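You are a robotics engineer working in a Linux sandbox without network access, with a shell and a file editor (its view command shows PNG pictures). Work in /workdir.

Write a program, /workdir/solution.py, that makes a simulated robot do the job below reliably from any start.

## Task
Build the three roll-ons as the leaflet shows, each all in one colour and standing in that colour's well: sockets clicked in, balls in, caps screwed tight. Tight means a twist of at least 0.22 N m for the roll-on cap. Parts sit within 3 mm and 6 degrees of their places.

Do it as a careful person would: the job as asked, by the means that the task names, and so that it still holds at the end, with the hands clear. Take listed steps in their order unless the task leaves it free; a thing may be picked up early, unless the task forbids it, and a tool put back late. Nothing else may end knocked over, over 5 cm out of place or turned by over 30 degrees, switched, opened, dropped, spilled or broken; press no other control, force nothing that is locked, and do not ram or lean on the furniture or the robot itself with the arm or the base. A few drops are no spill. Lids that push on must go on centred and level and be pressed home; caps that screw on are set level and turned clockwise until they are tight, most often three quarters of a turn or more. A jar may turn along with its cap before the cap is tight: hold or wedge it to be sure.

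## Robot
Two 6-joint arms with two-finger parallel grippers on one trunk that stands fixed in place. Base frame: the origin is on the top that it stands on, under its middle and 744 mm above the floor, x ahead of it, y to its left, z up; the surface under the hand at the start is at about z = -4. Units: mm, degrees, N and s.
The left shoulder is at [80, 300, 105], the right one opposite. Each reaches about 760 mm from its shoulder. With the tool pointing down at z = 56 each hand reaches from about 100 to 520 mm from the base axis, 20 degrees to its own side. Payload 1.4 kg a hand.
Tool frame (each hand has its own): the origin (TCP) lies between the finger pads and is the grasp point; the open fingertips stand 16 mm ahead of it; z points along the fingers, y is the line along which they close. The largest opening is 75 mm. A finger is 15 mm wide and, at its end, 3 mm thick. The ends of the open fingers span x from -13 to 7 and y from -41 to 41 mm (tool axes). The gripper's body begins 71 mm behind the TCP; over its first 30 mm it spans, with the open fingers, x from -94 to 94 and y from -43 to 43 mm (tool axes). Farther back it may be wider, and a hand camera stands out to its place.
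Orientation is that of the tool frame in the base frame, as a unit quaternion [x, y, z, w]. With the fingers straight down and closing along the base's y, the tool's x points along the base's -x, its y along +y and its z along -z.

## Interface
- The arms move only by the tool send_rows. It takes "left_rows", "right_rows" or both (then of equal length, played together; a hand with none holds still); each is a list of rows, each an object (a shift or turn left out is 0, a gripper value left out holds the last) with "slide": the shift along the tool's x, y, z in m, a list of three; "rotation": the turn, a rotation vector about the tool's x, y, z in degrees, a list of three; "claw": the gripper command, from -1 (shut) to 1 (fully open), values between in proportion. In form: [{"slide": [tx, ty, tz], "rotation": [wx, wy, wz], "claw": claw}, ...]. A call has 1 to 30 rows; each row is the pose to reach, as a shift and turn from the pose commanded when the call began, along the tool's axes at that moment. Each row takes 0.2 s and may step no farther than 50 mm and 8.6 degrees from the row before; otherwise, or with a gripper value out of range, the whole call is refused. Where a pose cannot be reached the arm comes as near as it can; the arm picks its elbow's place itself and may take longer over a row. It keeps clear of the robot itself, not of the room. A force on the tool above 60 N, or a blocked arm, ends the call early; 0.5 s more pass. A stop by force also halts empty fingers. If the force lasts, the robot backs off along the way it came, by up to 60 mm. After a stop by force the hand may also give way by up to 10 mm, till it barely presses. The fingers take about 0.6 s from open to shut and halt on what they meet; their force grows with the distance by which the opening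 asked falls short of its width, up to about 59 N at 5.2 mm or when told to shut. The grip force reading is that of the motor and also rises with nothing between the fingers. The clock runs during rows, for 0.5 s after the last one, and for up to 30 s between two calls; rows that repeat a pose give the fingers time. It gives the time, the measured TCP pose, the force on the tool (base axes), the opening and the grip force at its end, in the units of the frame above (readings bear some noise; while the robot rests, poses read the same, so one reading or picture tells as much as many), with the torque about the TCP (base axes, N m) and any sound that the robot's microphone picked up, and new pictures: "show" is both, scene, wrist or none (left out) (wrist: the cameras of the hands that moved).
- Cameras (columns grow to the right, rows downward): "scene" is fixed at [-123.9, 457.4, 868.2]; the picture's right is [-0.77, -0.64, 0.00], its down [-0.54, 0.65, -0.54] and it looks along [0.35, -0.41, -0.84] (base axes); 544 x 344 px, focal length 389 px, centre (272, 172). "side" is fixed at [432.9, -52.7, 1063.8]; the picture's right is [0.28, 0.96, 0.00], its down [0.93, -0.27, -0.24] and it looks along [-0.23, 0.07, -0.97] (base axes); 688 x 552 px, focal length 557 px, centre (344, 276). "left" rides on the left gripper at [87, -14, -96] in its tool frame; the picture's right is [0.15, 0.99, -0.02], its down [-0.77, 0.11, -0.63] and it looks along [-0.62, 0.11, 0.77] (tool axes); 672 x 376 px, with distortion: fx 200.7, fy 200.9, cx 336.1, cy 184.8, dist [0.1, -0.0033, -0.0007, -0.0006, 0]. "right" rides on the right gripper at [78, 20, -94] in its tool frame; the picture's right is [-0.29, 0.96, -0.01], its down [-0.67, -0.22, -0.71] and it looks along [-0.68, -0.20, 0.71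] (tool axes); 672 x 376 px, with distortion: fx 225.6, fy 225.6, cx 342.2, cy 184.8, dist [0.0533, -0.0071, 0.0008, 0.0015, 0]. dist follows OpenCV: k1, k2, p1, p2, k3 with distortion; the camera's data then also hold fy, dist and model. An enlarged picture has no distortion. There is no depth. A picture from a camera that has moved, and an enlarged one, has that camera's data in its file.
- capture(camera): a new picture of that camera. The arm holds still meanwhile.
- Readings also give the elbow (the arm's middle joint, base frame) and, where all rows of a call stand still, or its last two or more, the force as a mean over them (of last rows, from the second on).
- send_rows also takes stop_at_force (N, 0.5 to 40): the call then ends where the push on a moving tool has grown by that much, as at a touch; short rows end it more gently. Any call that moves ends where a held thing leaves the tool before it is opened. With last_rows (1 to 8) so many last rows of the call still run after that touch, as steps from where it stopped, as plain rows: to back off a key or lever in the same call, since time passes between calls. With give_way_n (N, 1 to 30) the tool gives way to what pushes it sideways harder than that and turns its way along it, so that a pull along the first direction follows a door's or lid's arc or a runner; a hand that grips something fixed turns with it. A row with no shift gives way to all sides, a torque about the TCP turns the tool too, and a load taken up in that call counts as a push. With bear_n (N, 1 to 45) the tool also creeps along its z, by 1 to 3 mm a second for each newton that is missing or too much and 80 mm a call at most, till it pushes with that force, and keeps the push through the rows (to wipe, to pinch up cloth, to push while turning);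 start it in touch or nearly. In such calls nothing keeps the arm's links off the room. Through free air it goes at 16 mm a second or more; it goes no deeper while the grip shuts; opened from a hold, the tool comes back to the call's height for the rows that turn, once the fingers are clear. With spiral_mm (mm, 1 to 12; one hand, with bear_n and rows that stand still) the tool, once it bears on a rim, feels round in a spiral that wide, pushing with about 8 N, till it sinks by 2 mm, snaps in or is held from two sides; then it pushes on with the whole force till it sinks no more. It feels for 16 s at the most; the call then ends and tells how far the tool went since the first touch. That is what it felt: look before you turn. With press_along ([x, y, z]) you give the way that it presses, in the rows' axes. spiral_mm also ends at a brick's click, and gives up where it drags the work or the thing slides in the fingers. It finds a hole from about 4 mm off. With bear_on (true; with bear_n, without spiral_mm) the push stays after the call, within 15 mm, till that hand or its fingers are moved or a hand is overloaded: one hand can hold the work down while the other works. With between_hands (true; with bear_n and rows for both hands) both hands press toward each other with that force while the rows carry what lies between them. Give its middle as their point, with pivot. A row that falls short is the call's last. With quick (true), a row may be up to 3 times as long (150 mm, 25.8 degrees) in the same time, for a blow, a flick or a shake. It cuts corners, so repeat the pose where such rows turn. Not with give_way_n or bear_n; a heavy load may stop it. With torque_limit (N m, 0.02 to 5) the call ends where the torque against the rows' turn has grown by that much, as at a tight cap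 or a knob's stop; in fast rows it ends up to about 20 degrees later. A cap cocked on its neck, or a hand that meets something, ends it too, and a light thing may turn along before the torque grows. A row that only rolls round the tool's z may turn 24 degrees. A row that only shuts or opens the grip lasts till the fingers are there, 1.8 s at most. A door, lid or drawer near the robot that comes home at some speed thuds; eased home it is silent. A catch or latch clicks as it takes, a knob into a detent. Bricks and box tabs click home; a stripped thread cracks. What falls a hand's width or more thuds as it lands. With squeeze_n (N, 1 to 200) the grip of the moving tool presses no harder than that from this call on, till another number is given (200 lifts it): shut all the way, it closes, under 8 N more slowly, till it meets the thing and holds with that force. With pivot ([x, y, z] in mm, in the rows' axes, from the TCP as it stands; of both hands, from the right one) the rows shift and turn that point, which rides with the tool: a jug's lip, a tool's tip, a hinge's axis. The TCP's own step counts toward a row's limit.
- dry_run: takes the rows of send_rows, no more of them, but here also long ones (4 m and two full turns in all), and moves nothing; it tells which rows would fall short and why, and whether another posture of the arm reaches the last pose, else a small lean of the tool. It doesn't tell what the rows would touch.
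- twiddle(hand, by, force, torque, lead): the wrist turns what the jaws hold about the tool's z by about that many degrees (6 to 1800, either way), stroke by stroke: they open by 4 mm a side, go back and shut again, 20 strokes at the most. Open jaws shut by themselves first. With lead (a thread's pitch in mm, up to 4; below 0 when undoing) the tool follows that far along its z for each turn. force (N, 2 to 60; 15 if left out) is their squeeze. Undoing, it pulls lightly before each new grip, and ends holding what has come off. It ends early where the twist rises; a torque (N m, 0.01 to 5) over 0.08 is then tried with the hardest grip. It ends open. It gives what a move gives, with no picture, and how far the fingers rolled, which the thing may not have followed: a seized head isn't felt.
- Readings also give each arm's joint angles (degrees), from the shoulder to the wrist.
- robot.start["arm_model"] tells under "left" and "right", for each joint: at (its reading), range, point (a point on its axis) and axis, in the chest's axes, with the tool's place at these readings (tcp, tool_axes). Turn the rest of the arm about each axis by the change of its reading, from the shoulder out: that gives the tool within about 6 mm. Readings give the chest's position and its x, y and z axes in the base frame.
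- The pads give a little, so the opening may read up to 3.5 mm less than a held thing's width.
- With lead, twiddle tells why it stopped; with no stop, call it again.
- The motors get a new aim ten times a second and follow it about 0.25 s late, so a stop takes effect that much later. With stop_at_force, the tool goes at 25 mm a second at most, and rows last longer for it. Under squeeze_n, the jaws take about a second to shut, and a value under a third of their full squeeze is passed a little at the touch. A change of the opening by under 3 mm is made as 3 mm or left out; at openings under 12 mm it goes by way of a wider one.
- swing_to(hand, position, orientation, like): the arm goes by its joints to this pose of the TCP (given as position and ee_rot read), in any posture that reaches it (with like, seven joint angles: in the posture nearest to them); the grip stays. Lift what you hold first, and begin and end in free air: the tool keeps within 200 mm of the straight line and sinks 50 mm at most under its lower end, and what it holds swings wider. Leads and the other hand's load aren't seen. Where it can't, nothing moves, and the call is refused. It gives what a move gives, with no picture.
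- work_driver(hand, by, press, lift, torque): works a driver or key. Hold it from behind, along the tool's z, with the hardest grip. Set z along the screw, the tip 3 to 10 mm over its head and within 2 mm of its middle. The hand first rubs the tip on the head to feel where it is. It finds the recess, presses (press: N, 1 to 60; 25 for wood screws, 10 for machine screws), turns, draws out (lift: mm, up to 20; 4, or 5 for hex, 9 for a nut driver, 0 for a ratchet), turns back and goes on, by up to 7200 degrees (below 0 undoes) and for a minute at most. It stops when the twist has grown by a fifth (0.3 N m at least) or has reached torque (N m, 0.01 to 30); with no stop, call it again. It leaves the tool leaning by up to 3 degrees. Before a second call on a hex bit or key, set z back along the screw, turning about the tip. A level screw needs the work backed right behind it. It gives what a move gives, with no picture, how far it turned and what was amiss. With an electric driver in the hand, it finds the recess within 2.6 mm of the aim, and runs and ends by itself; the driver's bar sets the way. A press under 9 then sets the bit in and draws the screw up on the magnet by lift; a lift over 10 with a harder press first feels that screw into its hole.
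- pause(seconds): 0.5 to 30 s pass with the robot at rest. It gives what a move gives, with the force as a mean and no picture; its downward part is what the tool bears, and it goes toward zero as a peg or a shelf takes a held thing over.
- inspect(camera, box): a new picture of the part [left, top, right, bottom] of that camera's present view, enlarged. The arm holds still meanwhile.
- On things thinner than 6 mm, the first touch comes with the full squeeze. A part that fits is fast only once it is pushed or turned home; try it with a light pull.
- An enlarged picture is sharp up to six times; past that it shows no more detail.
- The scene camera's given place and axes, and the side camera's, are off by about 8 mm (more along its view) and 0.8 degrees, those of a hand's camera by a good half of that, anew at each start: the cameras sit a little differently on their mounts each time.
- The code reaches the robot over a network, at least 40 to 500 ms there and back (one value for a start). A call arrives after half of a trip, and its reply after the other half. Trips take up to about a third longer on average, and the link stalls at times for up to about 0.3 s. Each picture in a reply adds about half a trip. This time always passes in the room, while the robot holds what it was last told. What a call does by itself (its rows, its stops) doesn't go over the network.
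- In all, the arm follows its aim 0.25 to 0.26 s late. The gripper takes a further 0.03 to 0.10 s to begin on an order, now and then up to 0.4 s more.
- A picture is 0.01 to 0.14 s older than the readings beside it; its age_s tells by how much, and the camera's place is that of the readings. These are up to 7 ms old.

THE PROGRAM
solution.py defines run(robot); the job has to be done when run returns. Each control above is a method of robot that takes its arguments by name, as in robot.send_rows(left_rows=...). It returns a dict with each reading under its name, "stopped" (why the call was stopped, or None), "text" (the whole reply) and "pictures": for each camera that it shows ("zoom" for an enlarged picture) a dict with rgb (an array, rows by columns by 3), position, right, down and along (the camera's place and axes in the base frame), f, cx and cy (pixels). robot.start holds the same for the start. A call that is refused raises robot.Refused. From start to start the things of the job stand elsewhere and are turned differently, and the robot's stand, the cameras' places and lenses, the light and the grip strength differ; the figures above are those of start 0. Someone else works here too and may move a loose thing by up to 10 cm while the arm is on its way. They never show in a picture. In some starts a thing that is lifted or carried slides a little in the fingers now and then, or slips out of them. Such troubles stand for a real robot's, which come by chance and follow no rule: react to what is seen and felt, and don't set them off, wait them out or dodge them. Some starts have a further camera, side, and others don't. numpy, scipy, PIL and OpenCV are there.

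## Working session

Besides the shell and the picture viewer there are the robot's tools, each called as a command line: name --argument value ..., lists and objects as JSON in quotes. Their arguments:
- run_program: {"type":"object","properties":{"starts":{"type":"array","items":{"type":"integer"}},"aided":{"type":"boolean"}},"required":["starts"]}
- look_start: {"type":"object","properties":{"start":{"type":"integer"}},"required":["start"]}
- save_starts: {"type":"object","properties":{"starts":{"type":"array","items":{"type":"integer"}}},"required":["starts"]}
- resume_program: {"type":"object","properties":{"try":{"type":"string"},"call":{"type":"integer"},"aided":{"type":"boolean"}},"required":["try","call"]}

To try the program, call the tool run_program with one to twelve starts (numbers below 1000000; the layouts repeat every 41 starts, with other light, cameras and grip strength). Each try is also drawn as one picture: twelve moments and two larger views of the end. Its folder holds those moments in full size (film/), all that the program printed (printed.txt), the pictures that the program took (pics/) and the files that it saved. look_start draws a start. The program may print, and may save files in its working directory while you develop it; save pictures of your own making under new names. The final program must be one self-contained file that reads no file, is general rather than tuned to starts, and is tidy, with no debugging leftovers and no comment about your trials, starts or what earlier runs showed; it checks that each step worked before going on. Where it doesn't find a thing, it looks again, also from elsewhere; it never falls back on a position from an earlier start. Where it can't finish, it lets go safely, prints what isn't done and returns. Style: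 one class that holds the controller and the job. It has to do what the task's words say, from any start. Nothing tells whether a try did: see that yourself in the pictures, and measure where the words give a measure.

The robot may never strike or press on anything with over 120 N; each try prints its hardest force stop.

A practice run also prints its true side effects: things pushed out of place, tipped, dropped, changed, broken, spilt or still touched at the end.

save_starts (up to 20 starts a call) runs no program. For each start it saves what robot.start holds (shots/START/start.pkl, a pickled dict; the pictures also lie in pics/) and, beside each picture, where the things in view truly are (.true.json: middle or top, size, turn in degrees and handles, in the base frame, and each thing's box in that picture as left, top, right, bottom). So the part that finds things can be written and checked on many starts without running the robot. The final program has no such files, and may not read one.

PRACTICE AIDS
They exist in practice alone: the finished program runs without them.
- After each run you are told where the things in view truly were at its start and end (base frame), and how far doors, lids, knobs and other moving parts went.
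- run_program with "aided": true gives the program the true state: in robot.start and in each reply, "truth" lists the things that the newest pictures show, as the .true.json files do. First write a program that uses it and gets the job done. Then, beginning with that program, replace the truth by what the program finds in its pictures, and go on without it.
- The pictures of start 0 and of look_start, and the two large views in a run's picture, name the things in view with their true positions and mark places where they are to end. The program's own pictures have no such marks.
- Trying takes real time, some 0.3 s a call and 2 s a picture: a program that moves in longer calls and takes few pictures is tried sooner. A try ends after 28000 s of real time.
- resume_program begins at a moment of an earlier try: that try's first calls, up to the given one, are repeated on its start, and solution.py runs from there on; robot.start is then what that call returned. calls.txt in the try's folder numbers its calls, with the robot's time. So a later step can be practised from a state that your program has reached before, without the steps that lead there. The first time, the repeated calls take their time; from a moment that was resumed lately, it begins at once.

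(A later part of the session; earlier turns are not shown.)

```bash
cd /workdir && wc -l src/*.py && cat src/a_head.py
```

```text
   190 src/a_head.py
   396 src/b_arm.py
   461 src/c_see.py
   600 src/d_job.py
    90 src/dev.py
     3 src/e_run.py
     2 src/m0.py
    22 src/m1.py
     3 src/m2.py
    31 src/m3.py
    27 src/m4.py
    26 src/m5.py
    25 src/m6.py
    33 src/m7.py
  1909 total
"""Builds three roll-ons in the leaflet's order: bottles, sockets, balls, caps.

The hand cameras match the parts' outlines to their known shapes. One Kalman filter holds the
parts' places, their common size and each arm's error, so every picture also calibrates the arm.
The arms are driven joint by joint, with offsets for friction and for the force that is wanted.
Lengths are in mm, angles in radians, forces in N and torques in N m.
"""
from collections import Counter
from itertools import product
from types import SimpleNamespace as Record

import cv2
import numpy as np
from numpy.linalg import inv, norm
from scipy.spatial.transform import Rotation

DEG = np.pi / 180
UP = np.array([0.0, 0.0, 1.0])
JOINTS = [0, 1, 3, 4, 5, 6]
STIFFNESS = np.array([80.0, 80.0, 80.0, 10.0, 10.0, 10.0])
DRAG = np.array([0.25, 0.7, 0.6, 0.5, 0.35, 0.45]) * DEG
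COLOURS = ("pink", "green", "blue")
TRAY_FLOOR = 4.3
PITCH = 4.0
TIGHT = 0.42
BEST_MERIT = 34
ROLLS = np.arange(105, -106, -15) * DEG

# Half sections at size 1: radius, height, and whether the face up to the next corner is coloured.
SHAPES = {
    "well": np.array([(39, 27.2, 0), (33.8, 27.2, 1), (33.8, 29, 1), (25.3, 29, 1), (23.85, 27.5, 1),
                      (23.85, 8.4, 0), (0, 8.4, 0)]),
    "bottle": np.array([(0, 0, 1), (22.6, 0, 1), (23.2, 0.5, 1), (23.5, 26, 0), (23.5, 49.5, 1),
                        (23.25, 52.8, 1), (20.8, 56.9, 1), (20.7, 69, 1), (20.4, 69.4, 1),
                        (0, 69.4, 1)]),
    "socket": np.array([(11.9, 0, 1), (16.2, 0, 1), (16.85, 0.65, 1), (16.85, 8.2, 1),
                        (20.35, 8.2, 1), (20.55, 24.8, 1), (20.1, 25.3, 1), (17.6, 25.3, 1),
                        (17.6, 17.5, 1), (11.9, 11, 1), (11.9, 0, 1), (12, 0, 1)]),
    "ball": np.array([(17 * np.sin(a), 17 - 17 * np.cos(a), 1) for a in np.linspace(0, np.pi, 17)]),
    "cap": np.array([(0, 0, 1), (24.9, 0, 1), (24.8, 31.8, 1), (23.8, 32.4, 1), (23.65, 38.7, 1),
                     (19.5, 44.4, 1), (11, 47.5, 1), (0, 48, 1)]),
}
RADIUS = {kind: shape[shape[:, 2] > 0, 0].max() for kind, shape in SHAPES.items()}
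HEIGHT = {kind: shape[:, 1].max() for kind, shape in SHAPES.items()}

# For each part: what takes it; the height of its foot there when home, when loosely set and when
# just clear, and how well it must be centred; the height at which it is gripped, how far ahead of
# the TCP that is, and the squeeze; the hardest push and the turn that it gets in that grip.
FITS = {
    "bottle": Record(on="well", seat=8.8, rest=8.8, mouth=29.0, within=0.9,
                     grip=43.0, ahead=4.0, squeeze=40, push=0, sweep=0),
    "socket": Record(on="bottle", seat=61.3, rest=67.0, mouth=69.4, within=0.7,
                     grip=19.0, ahead=9.0, squeeze=55, push=54, sweep=0),
    "ball": Record(on="socket", seat=5.0, rest=10.2, mouth=25.0, within=1.5,
                   grip=17.0, ahead=10.0, squeeze=20, push=0, sweep=0),
    "cap": Record(on="bottle", seat=57.0, rest=64.7, mouth=87.0, within=0.9,
                  grip=29.0, ahead=4.0, squeeze=40, push=12, sweep=60 * DEG),
}


def unit(v):
    return v / np.maximum(norm(v, axis=-1, keepdims=True), 1e-12)


def turn(vector):
    return cv2.Rodrigues(np.array(vector, float))[0]


def turn_vector(matrix):
    return Rotation.from_matrix(matrix).as_rotvec()


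def turn_between(a, b):
    """The smallest turn that takes the unit vector a to b."""
    axis = np.cross(a, b)
    return turn(unit(axis) * np.arctan2(norm(axis), a @ b))


def pose(rotation=np.eye(3), place=(0, 0, 0)):
    out = np.eye(4)
    out[:3, :3], out[:3, 3] = rotation, place
    return out


def raised(frame, height):
    return pose(place=UP * height) @ frame


def backed(tool, distance):
    return tool @ pose(place=-UP * distance)


def screwed(tool, frame, angle, lead):
    """A pose turned about a frame's z, and moved along it by lead for each turn."""
    return frame @ pose(turn(UP * angle), UP * lead * angle / (2 * np.pi)) @ inv(frame) @ tool


def carry(frame, points):
    return np.asarray(points) @ frame[:3, :3].T + frame[:3, 3]


def screws(axes, points):
    """Columns of (shift at the origin, turn) for unit turns about the given lines."""
    return np.vstack([np.cross(points, axes).T, axes.T])


def misses(sights, planes):
    """The angles by which lines of sight miss planes, and their change with the lines' ends."""
    far = norm(sights, axis=1, keepdims=True)
    angles = (sights * planes).sum(1, keepdims=True) / far
    return angles[:, 0], (planes - angles * sights / far) / far


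def revolve(section, angles):
    radius, height = np.transpose(section)
    return np.c_[radius * np.cos(angles), radius * np.sin(angles), height + 0 * angles]


def outline(shape, eye, step):
    """Points, tangents and outward directions where a shape's colour ends, seen from eye."""
    edges = np.diff(shape[:, :2], axis=0)
    along = unit(edges)
    normal = np.c_[along[:, 1], -along[:, 0]]
    off, bearing = max(np.hypot(eye[0], eye[1]), 1e-6), np.arctan2(eye[1], eye[0])
    found = []
    for j, (radius, height, coloured) in enumerate(shape[:-1]):
        count = int(round(norm(edges[j]) / step))
        if coloured and count and normal[j, 0] > 1e-3:
            limb = (radius - normal[j, 1] * (eye[2] - height) / normal[j, 0]) / off
            if abs(limb) < 1:
                section = shape[j, :2] + np.outer((np.arange(count) + 0.5) / count, edges[j])
                for side in (-1, 1):
                    angles = np.full(count, bearing + side * np.arccos(limb))
                    found.append([revolve(v, angles) for v in (section, along[j], normal[j])])
        if j == 0:
            continue
        angles = np.arange(0, 2 * np.pi, step / radius)
        before, after = (n[0] * (off * np.cos(angles - bearing) - radius) + n[1] * (eye[2] - height)
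                         > 0 for n in normal[j - 1:j + 1])
        if coloured != shape[j - 1, 2]:
            angles, outward = angles[before & after], -along[j - 1] if coloured else along[j]
        elif coloured and along[j - 1] @ normal[j] > 0:
            angles, outward = angles[before != after], normal[j - 1] + normal[j]
        else:
            continue
        found.append([revolve(shape[j, :2], angles), revolve((1, 0), angles + np.pi / 2),
                      revolve(outward, angles)])
    return [np.vstack(column) for column in zip(*found)]


def is_crisp(kind, heights, eye, pixel):
    """Which points of an outline show as a sharp change of colour. From afar a bottle's lettering
    blurs into the band below it, and from the side a cap's top mirrors the room."""
    if kind == "bottle" and pixel > 0.5:
        return heights != 26
    if kind == "cap" and eye[2] - HEIGHT["cap"] < 0.55 * np.hypot(eye[0], eye[1]):
        return heights < 43
    return np.ones(len(heights), bool)


def first_hit(shape, eye, rays):
    """For each ray, the distance to a shape and whether the face that it meets is coloured."""
    (r0, z0, coloured), (r1, z1, _) = shape[:-1].T[:, :, None], shape[1:].T[:, :, None]
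    z1 = np.where(z1 == z0, z0 + 0.02, z1)
    slope = (r1 - r0) / (z1 - z0)
    radius = r0 + slope * (eye[2] - z0)
    a = (rays[:, :2] ** 2).sum(1) - (slope * rays[:, 2]) ** 2
    b = rays[:, :2] @ eye[:2] - radius * slope * rays[:, 2]
    with np.errstate(all="ignore"):
        root = np.sqrt(b * b - a * (eye[:2] @ eye[:2] - radius ** 2))
        far = np.array([-b - root, -b + root]) / a
        height = eye[2] + far * rays[:, 2]
        far = np.where((far > 0) & ((height - z0) * (height - z1) <= 0), far, np.inf).min(0)
    return far.min(0), coloured[far.argmin(0), 0] > 0


def hand_blocks(opening):
    """The fingers and the gripper's body as blocks of eight corners in the tool frame."""
    levels = [(16, -6, 5, 3), (0, -19, 7, 8), (-20, -38, 8, 15), (-44, -68, 9, 25),
              (-55, -94, 10, 27), (-71, -94, 10, 27)]
    blocks = []
    for side in (-1, 1):
        rings = [[(x, side * (opening / 2 + y), z) for x in (back, front) for y in (0, thick)]
                 for z, back, front, thick in levels]
        blocks += [a + b for a, b in zip(rings, rings[1:])]
    for xs, half, zs in (((-94, 10), 46, (-62, -100)), ((-78, -12), 33, (-100, -170))):
        blocks.append([(x, y, z) for z in zs for x in xs for y in (-half, half)])
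    return np.array(blocks, float)
```

```bash
cd /workdir && cat src/b_arm.py
```

```text
class RollOnJob:
    """Controller and job. A step that goes wrong raises RuntimeError and is tried again."""

    def __init__(self, robot):
        self.robot = robot
        self.state, self.cover = np.zeros(0), np.zeros((0, 0))
        self.size_at = self.unknowns([0.07], [0.94])[0]
        self.table_at = self.unknowns([6.0], [-4.0])[0]
        self.arms = [self.make_arm(name) for name in ("left", "right")]
        self.parts = [self.make_part(kind, "white" if kind == "ball" else colour)
                      for kind in SHAPES for colour in COLOURS]
        self.heard, self.vacant = "", []
        self.read(robot.start)
        for arm in self.arms:
            arm.aim = self.forward(arm, arm.q)[0]
            arm.view = self.make_view(robot.start["pictures"][arm.name])
            arm.mount = inv(arm.aim) @ arm.view.pose
            tool, moves = self.frame(arm)
            rows = moves[:3] + np.cross(moves[3:].T, tool[:3, 3]).T
            self.state, self.cover = self.weigh(self.state, rows / 5, np.zeros(3))

    # ---- What is known about the arms and the parts ----

    def unknowns(self, spreads, values=0.0):
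        """Adds unknowns to the filter and returns their indices."""
        count, new = len(self.state), len(spreads)
        self.state = np.r_[self.state, np.zeros(new) + values]
        self.cover = np.diag(np.r_[np.diag(self.cover), np.square(spreads)])
        return count + np.arange(new)

    def forget(self, at, spreads, values=0.0):
        self.state[at] = values
        self.cover[at, :] = self.cover[:, at] = 0
        self.doubt(at, spreads)

    def doubt(self, at, spreads):
        self.cover[at, at] += np.square(spreads)

    def weigh(self, prior, rows, errors):
        """One step of the iterated filter, for errors and their rows in units of their noise."""
        weight = rows.T @ rows
        cover = np.linalg.solve(np.eye(len(prior)) + self.cover @ weight, self.cover)
        cover = (cover + cover.T) / 2
        return prior + cover @ (weight @ (self.state - prior) - rows.T @ errors), cover

    def pin(self, at, noise, values=0.0):
        """Weighs in that some unknowns have the given values."""
        rows = np.eye(len(self.state))[at] / np.c_[noise]
        self.state, self.cover = self.weigh(self.state, rows, (self.state[at] - values) / noise)

    @property
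    def size(self):
        return self.state[self.size_at]

    @property
    def table(self):
        return self.state[self.table_at]

    def make_arm(self, name):
        model, chest = self.robot.start["arm_model"][name], self.robot.start["chest position"]
        axes = Rotation.from_matrix(np.transpose(model["tool_axes"])).as_matrix()
        arm = Record(name=name, zero=np.array(model["at"])[JOINTS] * DEG,
                     limits=np.array(model["range"])[JOINTS].T * DEG,
                     points=np.array(model["point"])[JOINTS] + chest,
                     axes=unit(np.array(model["axis"])[JOINTS]),
                     tool=pose(axes, np.add(model["tcp"], chest)),
                     bias=np.zeros(6), drag=DRAG.copy(), way=np.zeros(6), play=np.zeros(6))
        square = np.array([0, 20, 80, 80, 90, 0]) * DEG
        arm.tool, arm.axes, arm.points = self.forward(arm, square)
        arm.zero = square
        arm.side = np.sign(arm.points[0, 1])
        arm.speckles, arm.wall = [], np.array([0, arm.side, 0, np.inf])
        arm.base_at = self.unknowns([15, 15, 8, 0.8 * DEG, 0.8 * DEG, 0])
        # Each joint's error: constant, by weight, by angle and by the side of its play.
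        arm.joints_at = self.unknowns(DEG * np.r_[0.6, 1, 1, 4, 3, 4, 0, 0.2, 0.3, 0.5, 0.5, 0.3,
                                                  [0.4] * 6, [0.12] * 6]).reshape(4, 6)
        arm.rest_at = self.unknowns([0] * 6)
        arm.mount_at = self.unknowns([4, 4, 7] + [0.5 * DEG] * 3)
        return arm

    def make_part(self, kind, colour):
        """A part is on nothing (not found), on "table", on an arm or on another part."""
        return Record(kind=kind, colour=colour, number=len(self.state), on=None, lie=np.eye(3),
                      seen=False, first_eye=None, last_place=None, plan=None, threaded=False,
                      home=False, tried=Counter(), at=self.unknowns([0] * 6))

    def part(self, kind, colour):
        return next(p for p in self.parts if p.kind == kind and p.colour == colour)

    def wells(self):
        return [p for p in self.parts if p.kind == "well" and p.on]

    def held(self, arm):
        return next((p for p in self.parts if p.on is arm), None)

    def stack(self, part):
        """A part and all that sits on it, but for what a cap covers."""
        above = [p for p in self.parts if p.on is part]
        return [part] + (self.stack(above[-1]) if above else [])

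    def placed(self, *bases):
        """The parts on the table and in the hands, or on some of these."""
        return [p for root in self.parts if root.on in (bases or ("table", *self.arms))
                for p in self.stack(root)]

    def shifted(self, frame, moves, at):
        """A frame moved by six of the unknowns, and how it moves with all of them."""
        out = frame @ pose(turn(self.state[at[3:]]), self.state[at[:3]])
        moves[:3, at[:3]] += frame[:3, :3]
        moves[:, at[3:]] += screws(frame[:3, :3].T, out[:3, 3])
        return out, moves

    def frame(self, thing, q=None):
        """The true pose of a tool or a part, and how it moves with the unknowns."""
        if thing not in self.arms:
            frame, moves = self.shifted(*self.seat(thing.kind, thing.on), thing.at)
            return frame @ pose(thing.lie), moves
        q = thing.q if q is None else q
        tool, axes, points = self.forward(thing, q)
        middles = np.array([points[0], (points[1] + points[2]) / 2, (points[2] + points[3]) / 2,
                            points[4], points[5], carry(tool, (-40, 0, -100))])
        weights = np.triu(np.tile([0, 14, 10, 4.5, 4, 7], (6, 1))) / 1000
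        levers = weights @ middles - weights.sum(1)[:, None] * points
        causes = np.array([np.ones(6), np.cross(levers, axes)[:, 2], q - thing.zero, thing.play])
        base, moves = self.shifted(pose(place=points[0]), np.zeros((6, len(self.state))),
                                   thing.base_at)
        base = base @ pose(place=-points[0])
        tool, axes, points = self.forward(thing, q + (causes * self.state[thing.joints_at]).sum(0))
        moves[:, thing.joints_at] = screws(axes @ base[:3, :3].T,
                                           carry(base, points))[:, None] * causes
        return self.shifted(base @ tool, moves, thing.rest_at)

    def seat(self, kind, on):
        """The pose from which a part's place counts, and how it moves with the unknowns."""
        if on in self.arms:
            return self.frame(on)
        if on == "table":
            moves = np.zeros((6, len(self.state)))
            moves[2, self.table_at] = 1
            return pose(place=UP * self.table), moves
        frame, moves = self.frame(on)
        moves[:3, self.size_at] += frame[:3, 2] * FITS[kind].seat
        return frame @ pose(place=UP * FITS[kind].seat * self.size), moves

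    def camera(self, arm, q=None):
        tool, moves = self.frame(arm, q)
        return self.shifted(tool @ arm.mount, moves, arm.mount_at)

    def where(self, thing, q=None):
        return self.frame(thing, q)[0]

    def middle(self, part):
        return carry(self.where(part), UP * HEIGHT[part.kind] * self.size / 2)

    def put(self, part, on, frame, spreads, tilt):
        """Notes that a part is now on something else, at about the given pose."""
        if part.kind == "ball":
            centre = UP * RADIUS["ball"] * self.size
            frame, tilt = pose(place=carry(frame, centre) - centre), 0
            spreads = np.multiply(spreads, on not in self.parts)
        local = inv(self.seat(part.kind, on)[0]) @ frame
        part.on, part.lie = on, local[:3, :3]
        self.forget(part.at, np.r_[spreads, [tilt * DEG] * 3], np.r_[local[:3, 3], 0, 0, 0])

    # ---- Kinematics ----

    @staticmethod
    def forward(arm, q):
        """The tool's pose and the joints' axes and points, as the motors have them."""
        chain, axes, points = np.eye(4), [], []
        for axis, point, angle in zip(arm.axes, arm.points, q - arm.zero):
            axes.append(chain[:3, :3] @ axis)
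            points.append(carry(chain, point))
            rotation = turn(axis * angle)
            chain = chain @ pose(rotation, point - rotation @ point)
        return chain @ arm.tool, np.array(axes), np.array(points)

    @staticmethod
    def backward(arm, goal):
        """The joint angles for a pose as the motors have it, or None if it is too far."""
        wrist = np.r_[arm.points[5, :2], arm.points[4, 2]]
        motion = goal @ inv(arm.tool)
        x, y, z = carry(motion, wrist) - arm.points[0]
        swing = np.arctan2(y, x)
        rest = turn(-swing * UP) @ motion[:3, :3]
        pitch, roll = np.arctan2(rest[0, 2], rest[2, 2]), np.arctan2(rest[1, 0], rest[1, 1])
        base, shoulder, elbow, fourth, wrist = (p[2] + 1j * p[0] for p in (*arm.points[:4], wrist))
        span = base + z + 1j * np.hypot(x, y) - (wrist - fourth) * np.exp(1j * pitch) - shoulder
        upper, fore = elbow - shoulder, fourth - elbow
        bend = (abs(span) ** 2 - abs(upper) ** 2 - abs(fore) ** 2) / (2 * abs(upper * fore))
        if abs(bend) > 0.95:
            return None
        third = np.arccos(bend) - np.angle(fore / upper)
        second = np.angle(span / (upper + fore * np.exp(1j * third)))
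        angles = [swing, second, third, pitch - second - third,
                  -np.arcsin(np.clip(rest[1, 2], -1, 1)), roll]
        return arm.zero + np.sign(arm.axes.sum(1)) * angles

    def solve(self, arm, goal, margin=1.5 * DEG, rounds=3):
        """The joint readings at which the tool truly has a pose, or None."""
        aim = goal
        q = self.backward(arm, aim)
        for _ in range(rounds):
            if q is not None:
                aim = aim @ inv(self.where(arm, q)) @ goal
                q = self.backward(arm, aim)
        if q is None or self.leeway(arm, q) < margin:
            return None
        return q

    @staticmethod
    def leeway(arm, q):
        """How far the joints are from their ends and the wrist from its dead point."""
        return min((q - arm.limits[0]).min(), (arm.limits[1] - q).min(),
                   72 * DEG - abs(q[4] - 90 * DEG))

    @staticmethod
    def bearing(arm, point):
        return np.arctan2(point[1] - arm.points[0, 1], point[0] - arm.points[0, 0])

    def attitude(self, arm, point, lean, roll):
        """Fingers down, leant away from the arm's base, then turned about the vertical."""
        heading = turn(UP * (self.bearing(arm, point) + roll))
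        return heading @ turn((0, -lean, 0)) @ np.diag([-1.0, 1.0, -1.0])

    def solve_near(self, arm, goal):
        """Like solve, but the tool leans outward and draws in as far as the reach demands."""
        heading = turn(UP * self.bearing(arm, goal[:3, 3]))
        for step in range(60):
            lean = turn(-heading[:, 1] * min(step, 25) * 2 * DEG)
            place = goal[:3, 3] - heading[:, 0] * max(step - 10, 0) * 4
            q = self.solve(arm, pose(lean @ goal[:3, :3], place), rounds=2)
            if q is not None:
                return q
        raise RuntimeError("a pose is out of reach")

    # ---- Moving ----

    def read(self, reply):
        self.heard += reply["text"]
        for arm in self.arms:
            q = np.array(reply[arm.name + "_joint angles"])[JOINTS] * DEG
            tool, axes, points = self.forward(arm, q)
            rows = np.cross(axes, tool[:3, 3] - points).T
            arm.q = q + rows.T @ np.linalg.solve(rows @ rows.T + 200 ** 2 * np.eye(3),
                                                 reply[arm.name + "_position"] - tool[:3, 3])
            arm.opening = reply[arm.name + "_grip_width"]
            arm.force = np.array(reply[arm.name + "_ft_force"])
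            arm.torque = np.array(reply[arm.name + "_torque"])

    def anchor(self, arm):
        """Sets the commanded pose, from which all rows count, to where the tool is."""
        arm.aim_q = np.clip(arm.q, arm.limits[0] + DEG, arm.limits[1] - DEG)
        arm.aim = self.forward(arm, arm.aim_q)[0]
        try:
            self.read(self.robot.swing_to(
                hand=arm.name, position=arm.aim[:3, 3].tolist(),
                orientation=Rotation.from_matrix(arm.aim[:3, :3]).as_quat().tolist(),
                like=np.insert(arm.q / DEG, 2, 0).tolist()))
        except self.robot.Refused:
            pass

    def divide(self, arm, path, step, angle):
        """The joint path after its first entry, in pieces of at most step and angle."""
        tools, out = [self.forward(arm, q)[0] for q in path], []
        for a, b, here, there in zip(path, path[1:], tools, tools[1:]):
            motion = inv(here) @ there
            count = max(norm(motion[:3, 3]) / step, norm(turn_vector(motion[:3, :3])) / angle,
                        np.abs(b - a).max() / (1.3 * angle))
            out += list(np.linspace(a, b, int(count) + 2)[1:])
        return out

    def command(self, arm, aims, opening=None, **options):
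        """Sends the motors through the given joint aims."""
        aims = [np.clip(q, arm.limits[0] + 0.5 * DEG, arm.limits[1] - 0.5 * DEG) for q in aims]
        aims = self.divide(arm, [arm.aim_q] + aims, 42, 7.5 * DEG)
        grip = {} if opening is None else {"claw": float(np.clip(opening / 37.5 - 1, -1, 1))}
        for first in range(0, len(aims), 30):
            rows, origin = [], inv(arm.aim)
            for q in aims[first:first + 30]:
                motion = origin @ self.forward(arm, q)[0]
                rows.append({"slide": (motion[:3, 3] / 1000).tolist(),
                             "rotation": (turn_vector(motion[:3, :3]) / DEG).tolist(), **grip})
            reply = self.robot.send_rows(**{arm.name + "_rows": rows}, **options)
            self.read(reply)
            arm.aim_q, arm.aim = q, self.forward(arm, q)[0]
            if reply["stopped"] or "out of reach" in reply["text"]:
                self.anchor(arm)
                raise RuntimeError(reply["stopped"] or "the arm fell short")

    def follow(self, arm, path, free=True, load=None, **options):
        """Moves along a joint path, leading each joint by its friction, which free moves teach.
        A load is a point and the force to exert there."""
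        start = last = arm.q
        aims = []
        for q in self.divide(arm, [start] + list(path), 32, 6 * DEG):
            arm.way = np.clip(arm.way + (q - last) / (0.05 * DEG), -1, 1)
            aims.append(q + arm.bias + arm.way * arm.drag + (self.push(arm, q, *load) if load else 0))
            last = q
        self.command(arm, aims + aims[-1:], **options)
        far = np.abs(last - start) > 2 * DEG
        arm.play = np.where(far, arm.way, np.clip(arm.play + (arm.q - start) / (0.2 * DEG), -1, 1))
        if free:
            short = np.clip(last - arm.q, -DEG, DEG)
            if far.any():
                arm.bias += 0.8 * short
                arm.drag += 0.1 * arm.way * short + 0.1 * (DRAG - arm.drag)
            else:
                arm.bias += 0.4 * short
                arm.drag += 0.4 * arm.way * short
            arm.bias = np.clip(arm.bias, -2.5 * DEG, 2.5 * DEG)
            arm.drag = np.clip(arm.drag, 0.3 * DRAG, 2.2 * DRAG)

    def line(self, arm, goal, piece=10):
        """The joint path that takes the tool straight to a pose."""
        here = self.where(arm)
        shift, swing = goal[:3, 3] - here[:3, 3], turn_vector(goal[:3, :3] @ here[:3, :3].T)
        count = int(max(norm(shift) / piece, norm(swing) / (5.5 * DEG)))
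        return [self.solve_near(arm, pose(turn(swing * t) @ here[:3, :3], here[:3, 3] + shift * t))
                for t in np.linspace(0, 1, count + 2)[1:]]

    def settle(self, arm, goal, within, tries=3):
        """Corrects the tool's pose till it is near enough; says whether it is."""
        for left in range(tries, -1, -1):
            here = self.where(arm)
            off = norm((goal[:3, 3] - here[:3, 3]) * (1, 1, 0.5))
            if off < within and norm(turn_vector(goal[:3, :3] @ here[:3, :3].T)) < DEG:
                return True
            if left:
                self.follow(arm, self.line(arm, goal))
        return False

    def grip(self, arm, opening, **options):
        self.command(arm, [arm.aim_q] * 2, opening, **options)

    def relax(self, arm):
        """Lets the arm stop pushing on whatever it touches."""
        arm.way = np.zeros(6)
        self.command(arm, list(np.linspace(arm.aim_q, arm.q + arm.bias, 4)[1:]))

    def gap_to(self, plane, arm, q):
        """The room between a plane (normal and offset) and an arm's hand, wrist and elbow."""
        tool, (read, _, points) = self.where(arm, q), self.forward(arm, q)
        hand = carry(tool, self.hand_points(arm, 70)) @ plane[:3]
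        joints = carry(tool @ inv(read), points[2:]) @ plane[:3] + 55
        return plane[3] - max(hand.max(), joints.max())

    def shun_wall(self, arm, q):
        """The joint angles q, swung inward as far as the wall demands."""
        for _ in range(40):
            if self.gap_to(arm.wall, arm, q) > 20:
                break
            q = q - np.eye(6)[0] * arm.side * arm.axes[0, 2] * 2 * DEG
        return q

    def climb(self, arm, q, floor):
        """The joint path from q straight up till the hand and its load are above a height."""
        tool, body, path = self.where(arm, q), self.hand_points(arm, 75, self.held(arm)), [q]
        for height in range(12, 240, 12):
            if carry(self.where(arm, path[-1]), body)[:, 2].min() >= floor:
                break
            path.append(self.solve_near(arm, raised(tool, height)))
        return path[:-1:2] + path[-1:]

    def travel(self, arm, q, opening=None):
        """Goes up, across above all the parts, and down to the joint angles q."""
        tops = [self.middle(p)[2] + HEIGHT[p.kind] * self.size / 2 for p in self.placed("table")]
        floor = max(tops + [self.table + 78]) + 14
        body = self.hand_points(arm, 75, self.held(arm))
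        for more in (0, 10, 20, 40):
            out, back = self.climb(arm, arm.q, floor + more), self.climb(arm, q, floor + more)
            count = int(np.abs(back[-1] - out[-1]).max() / (7.5 * DEG)) + 2
            across = [self.shun_wall(arm, mid) for mid in np.linspace(out[-1], back[-1], count)[1:-1]]
            if all(carry(self.where(arm, mid), body)[:, 2].min() > floor - 4 for mid in across):
                break
        if opening is not None and abs(opening - arm.opening) > 3:
            if len(out) > 1:
                self.follow(arm, out[1:])
            out = []
            self.grip(arm, opening)
        self.follow(arm, out[1:] + across + back[::-1])

    def park(self, arm, *parts):
        """Draws an arm back and turns it away from the holder and from the given parts."""
        away = max([arm.side * self.bearing(arm, self.middle(part)) + 45 * DEG
                    for part in (*self.wells(), *parts)] + [0])
        q = self.lookout(arm, arm.side * away, 165)
        if np.abs(q - arm.q).max() > 8 * DEG:
            self.travel(arm, q)

    def lookout(self, arm, bearing, distance, lean=0.0, roll=0.0, height=155):
        heading = turn(UP * np.clip(bearing, -70 * DEG, 70 * DEG))
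        place = np.r_[arm.points[0, :2], self.table] + heading @ (distance, 0, height)
        goal = pose(self.attitude(arm, place, lean, roll), place)
        return self.shun_wall(arm, self.solve_near(arm, goal))
```

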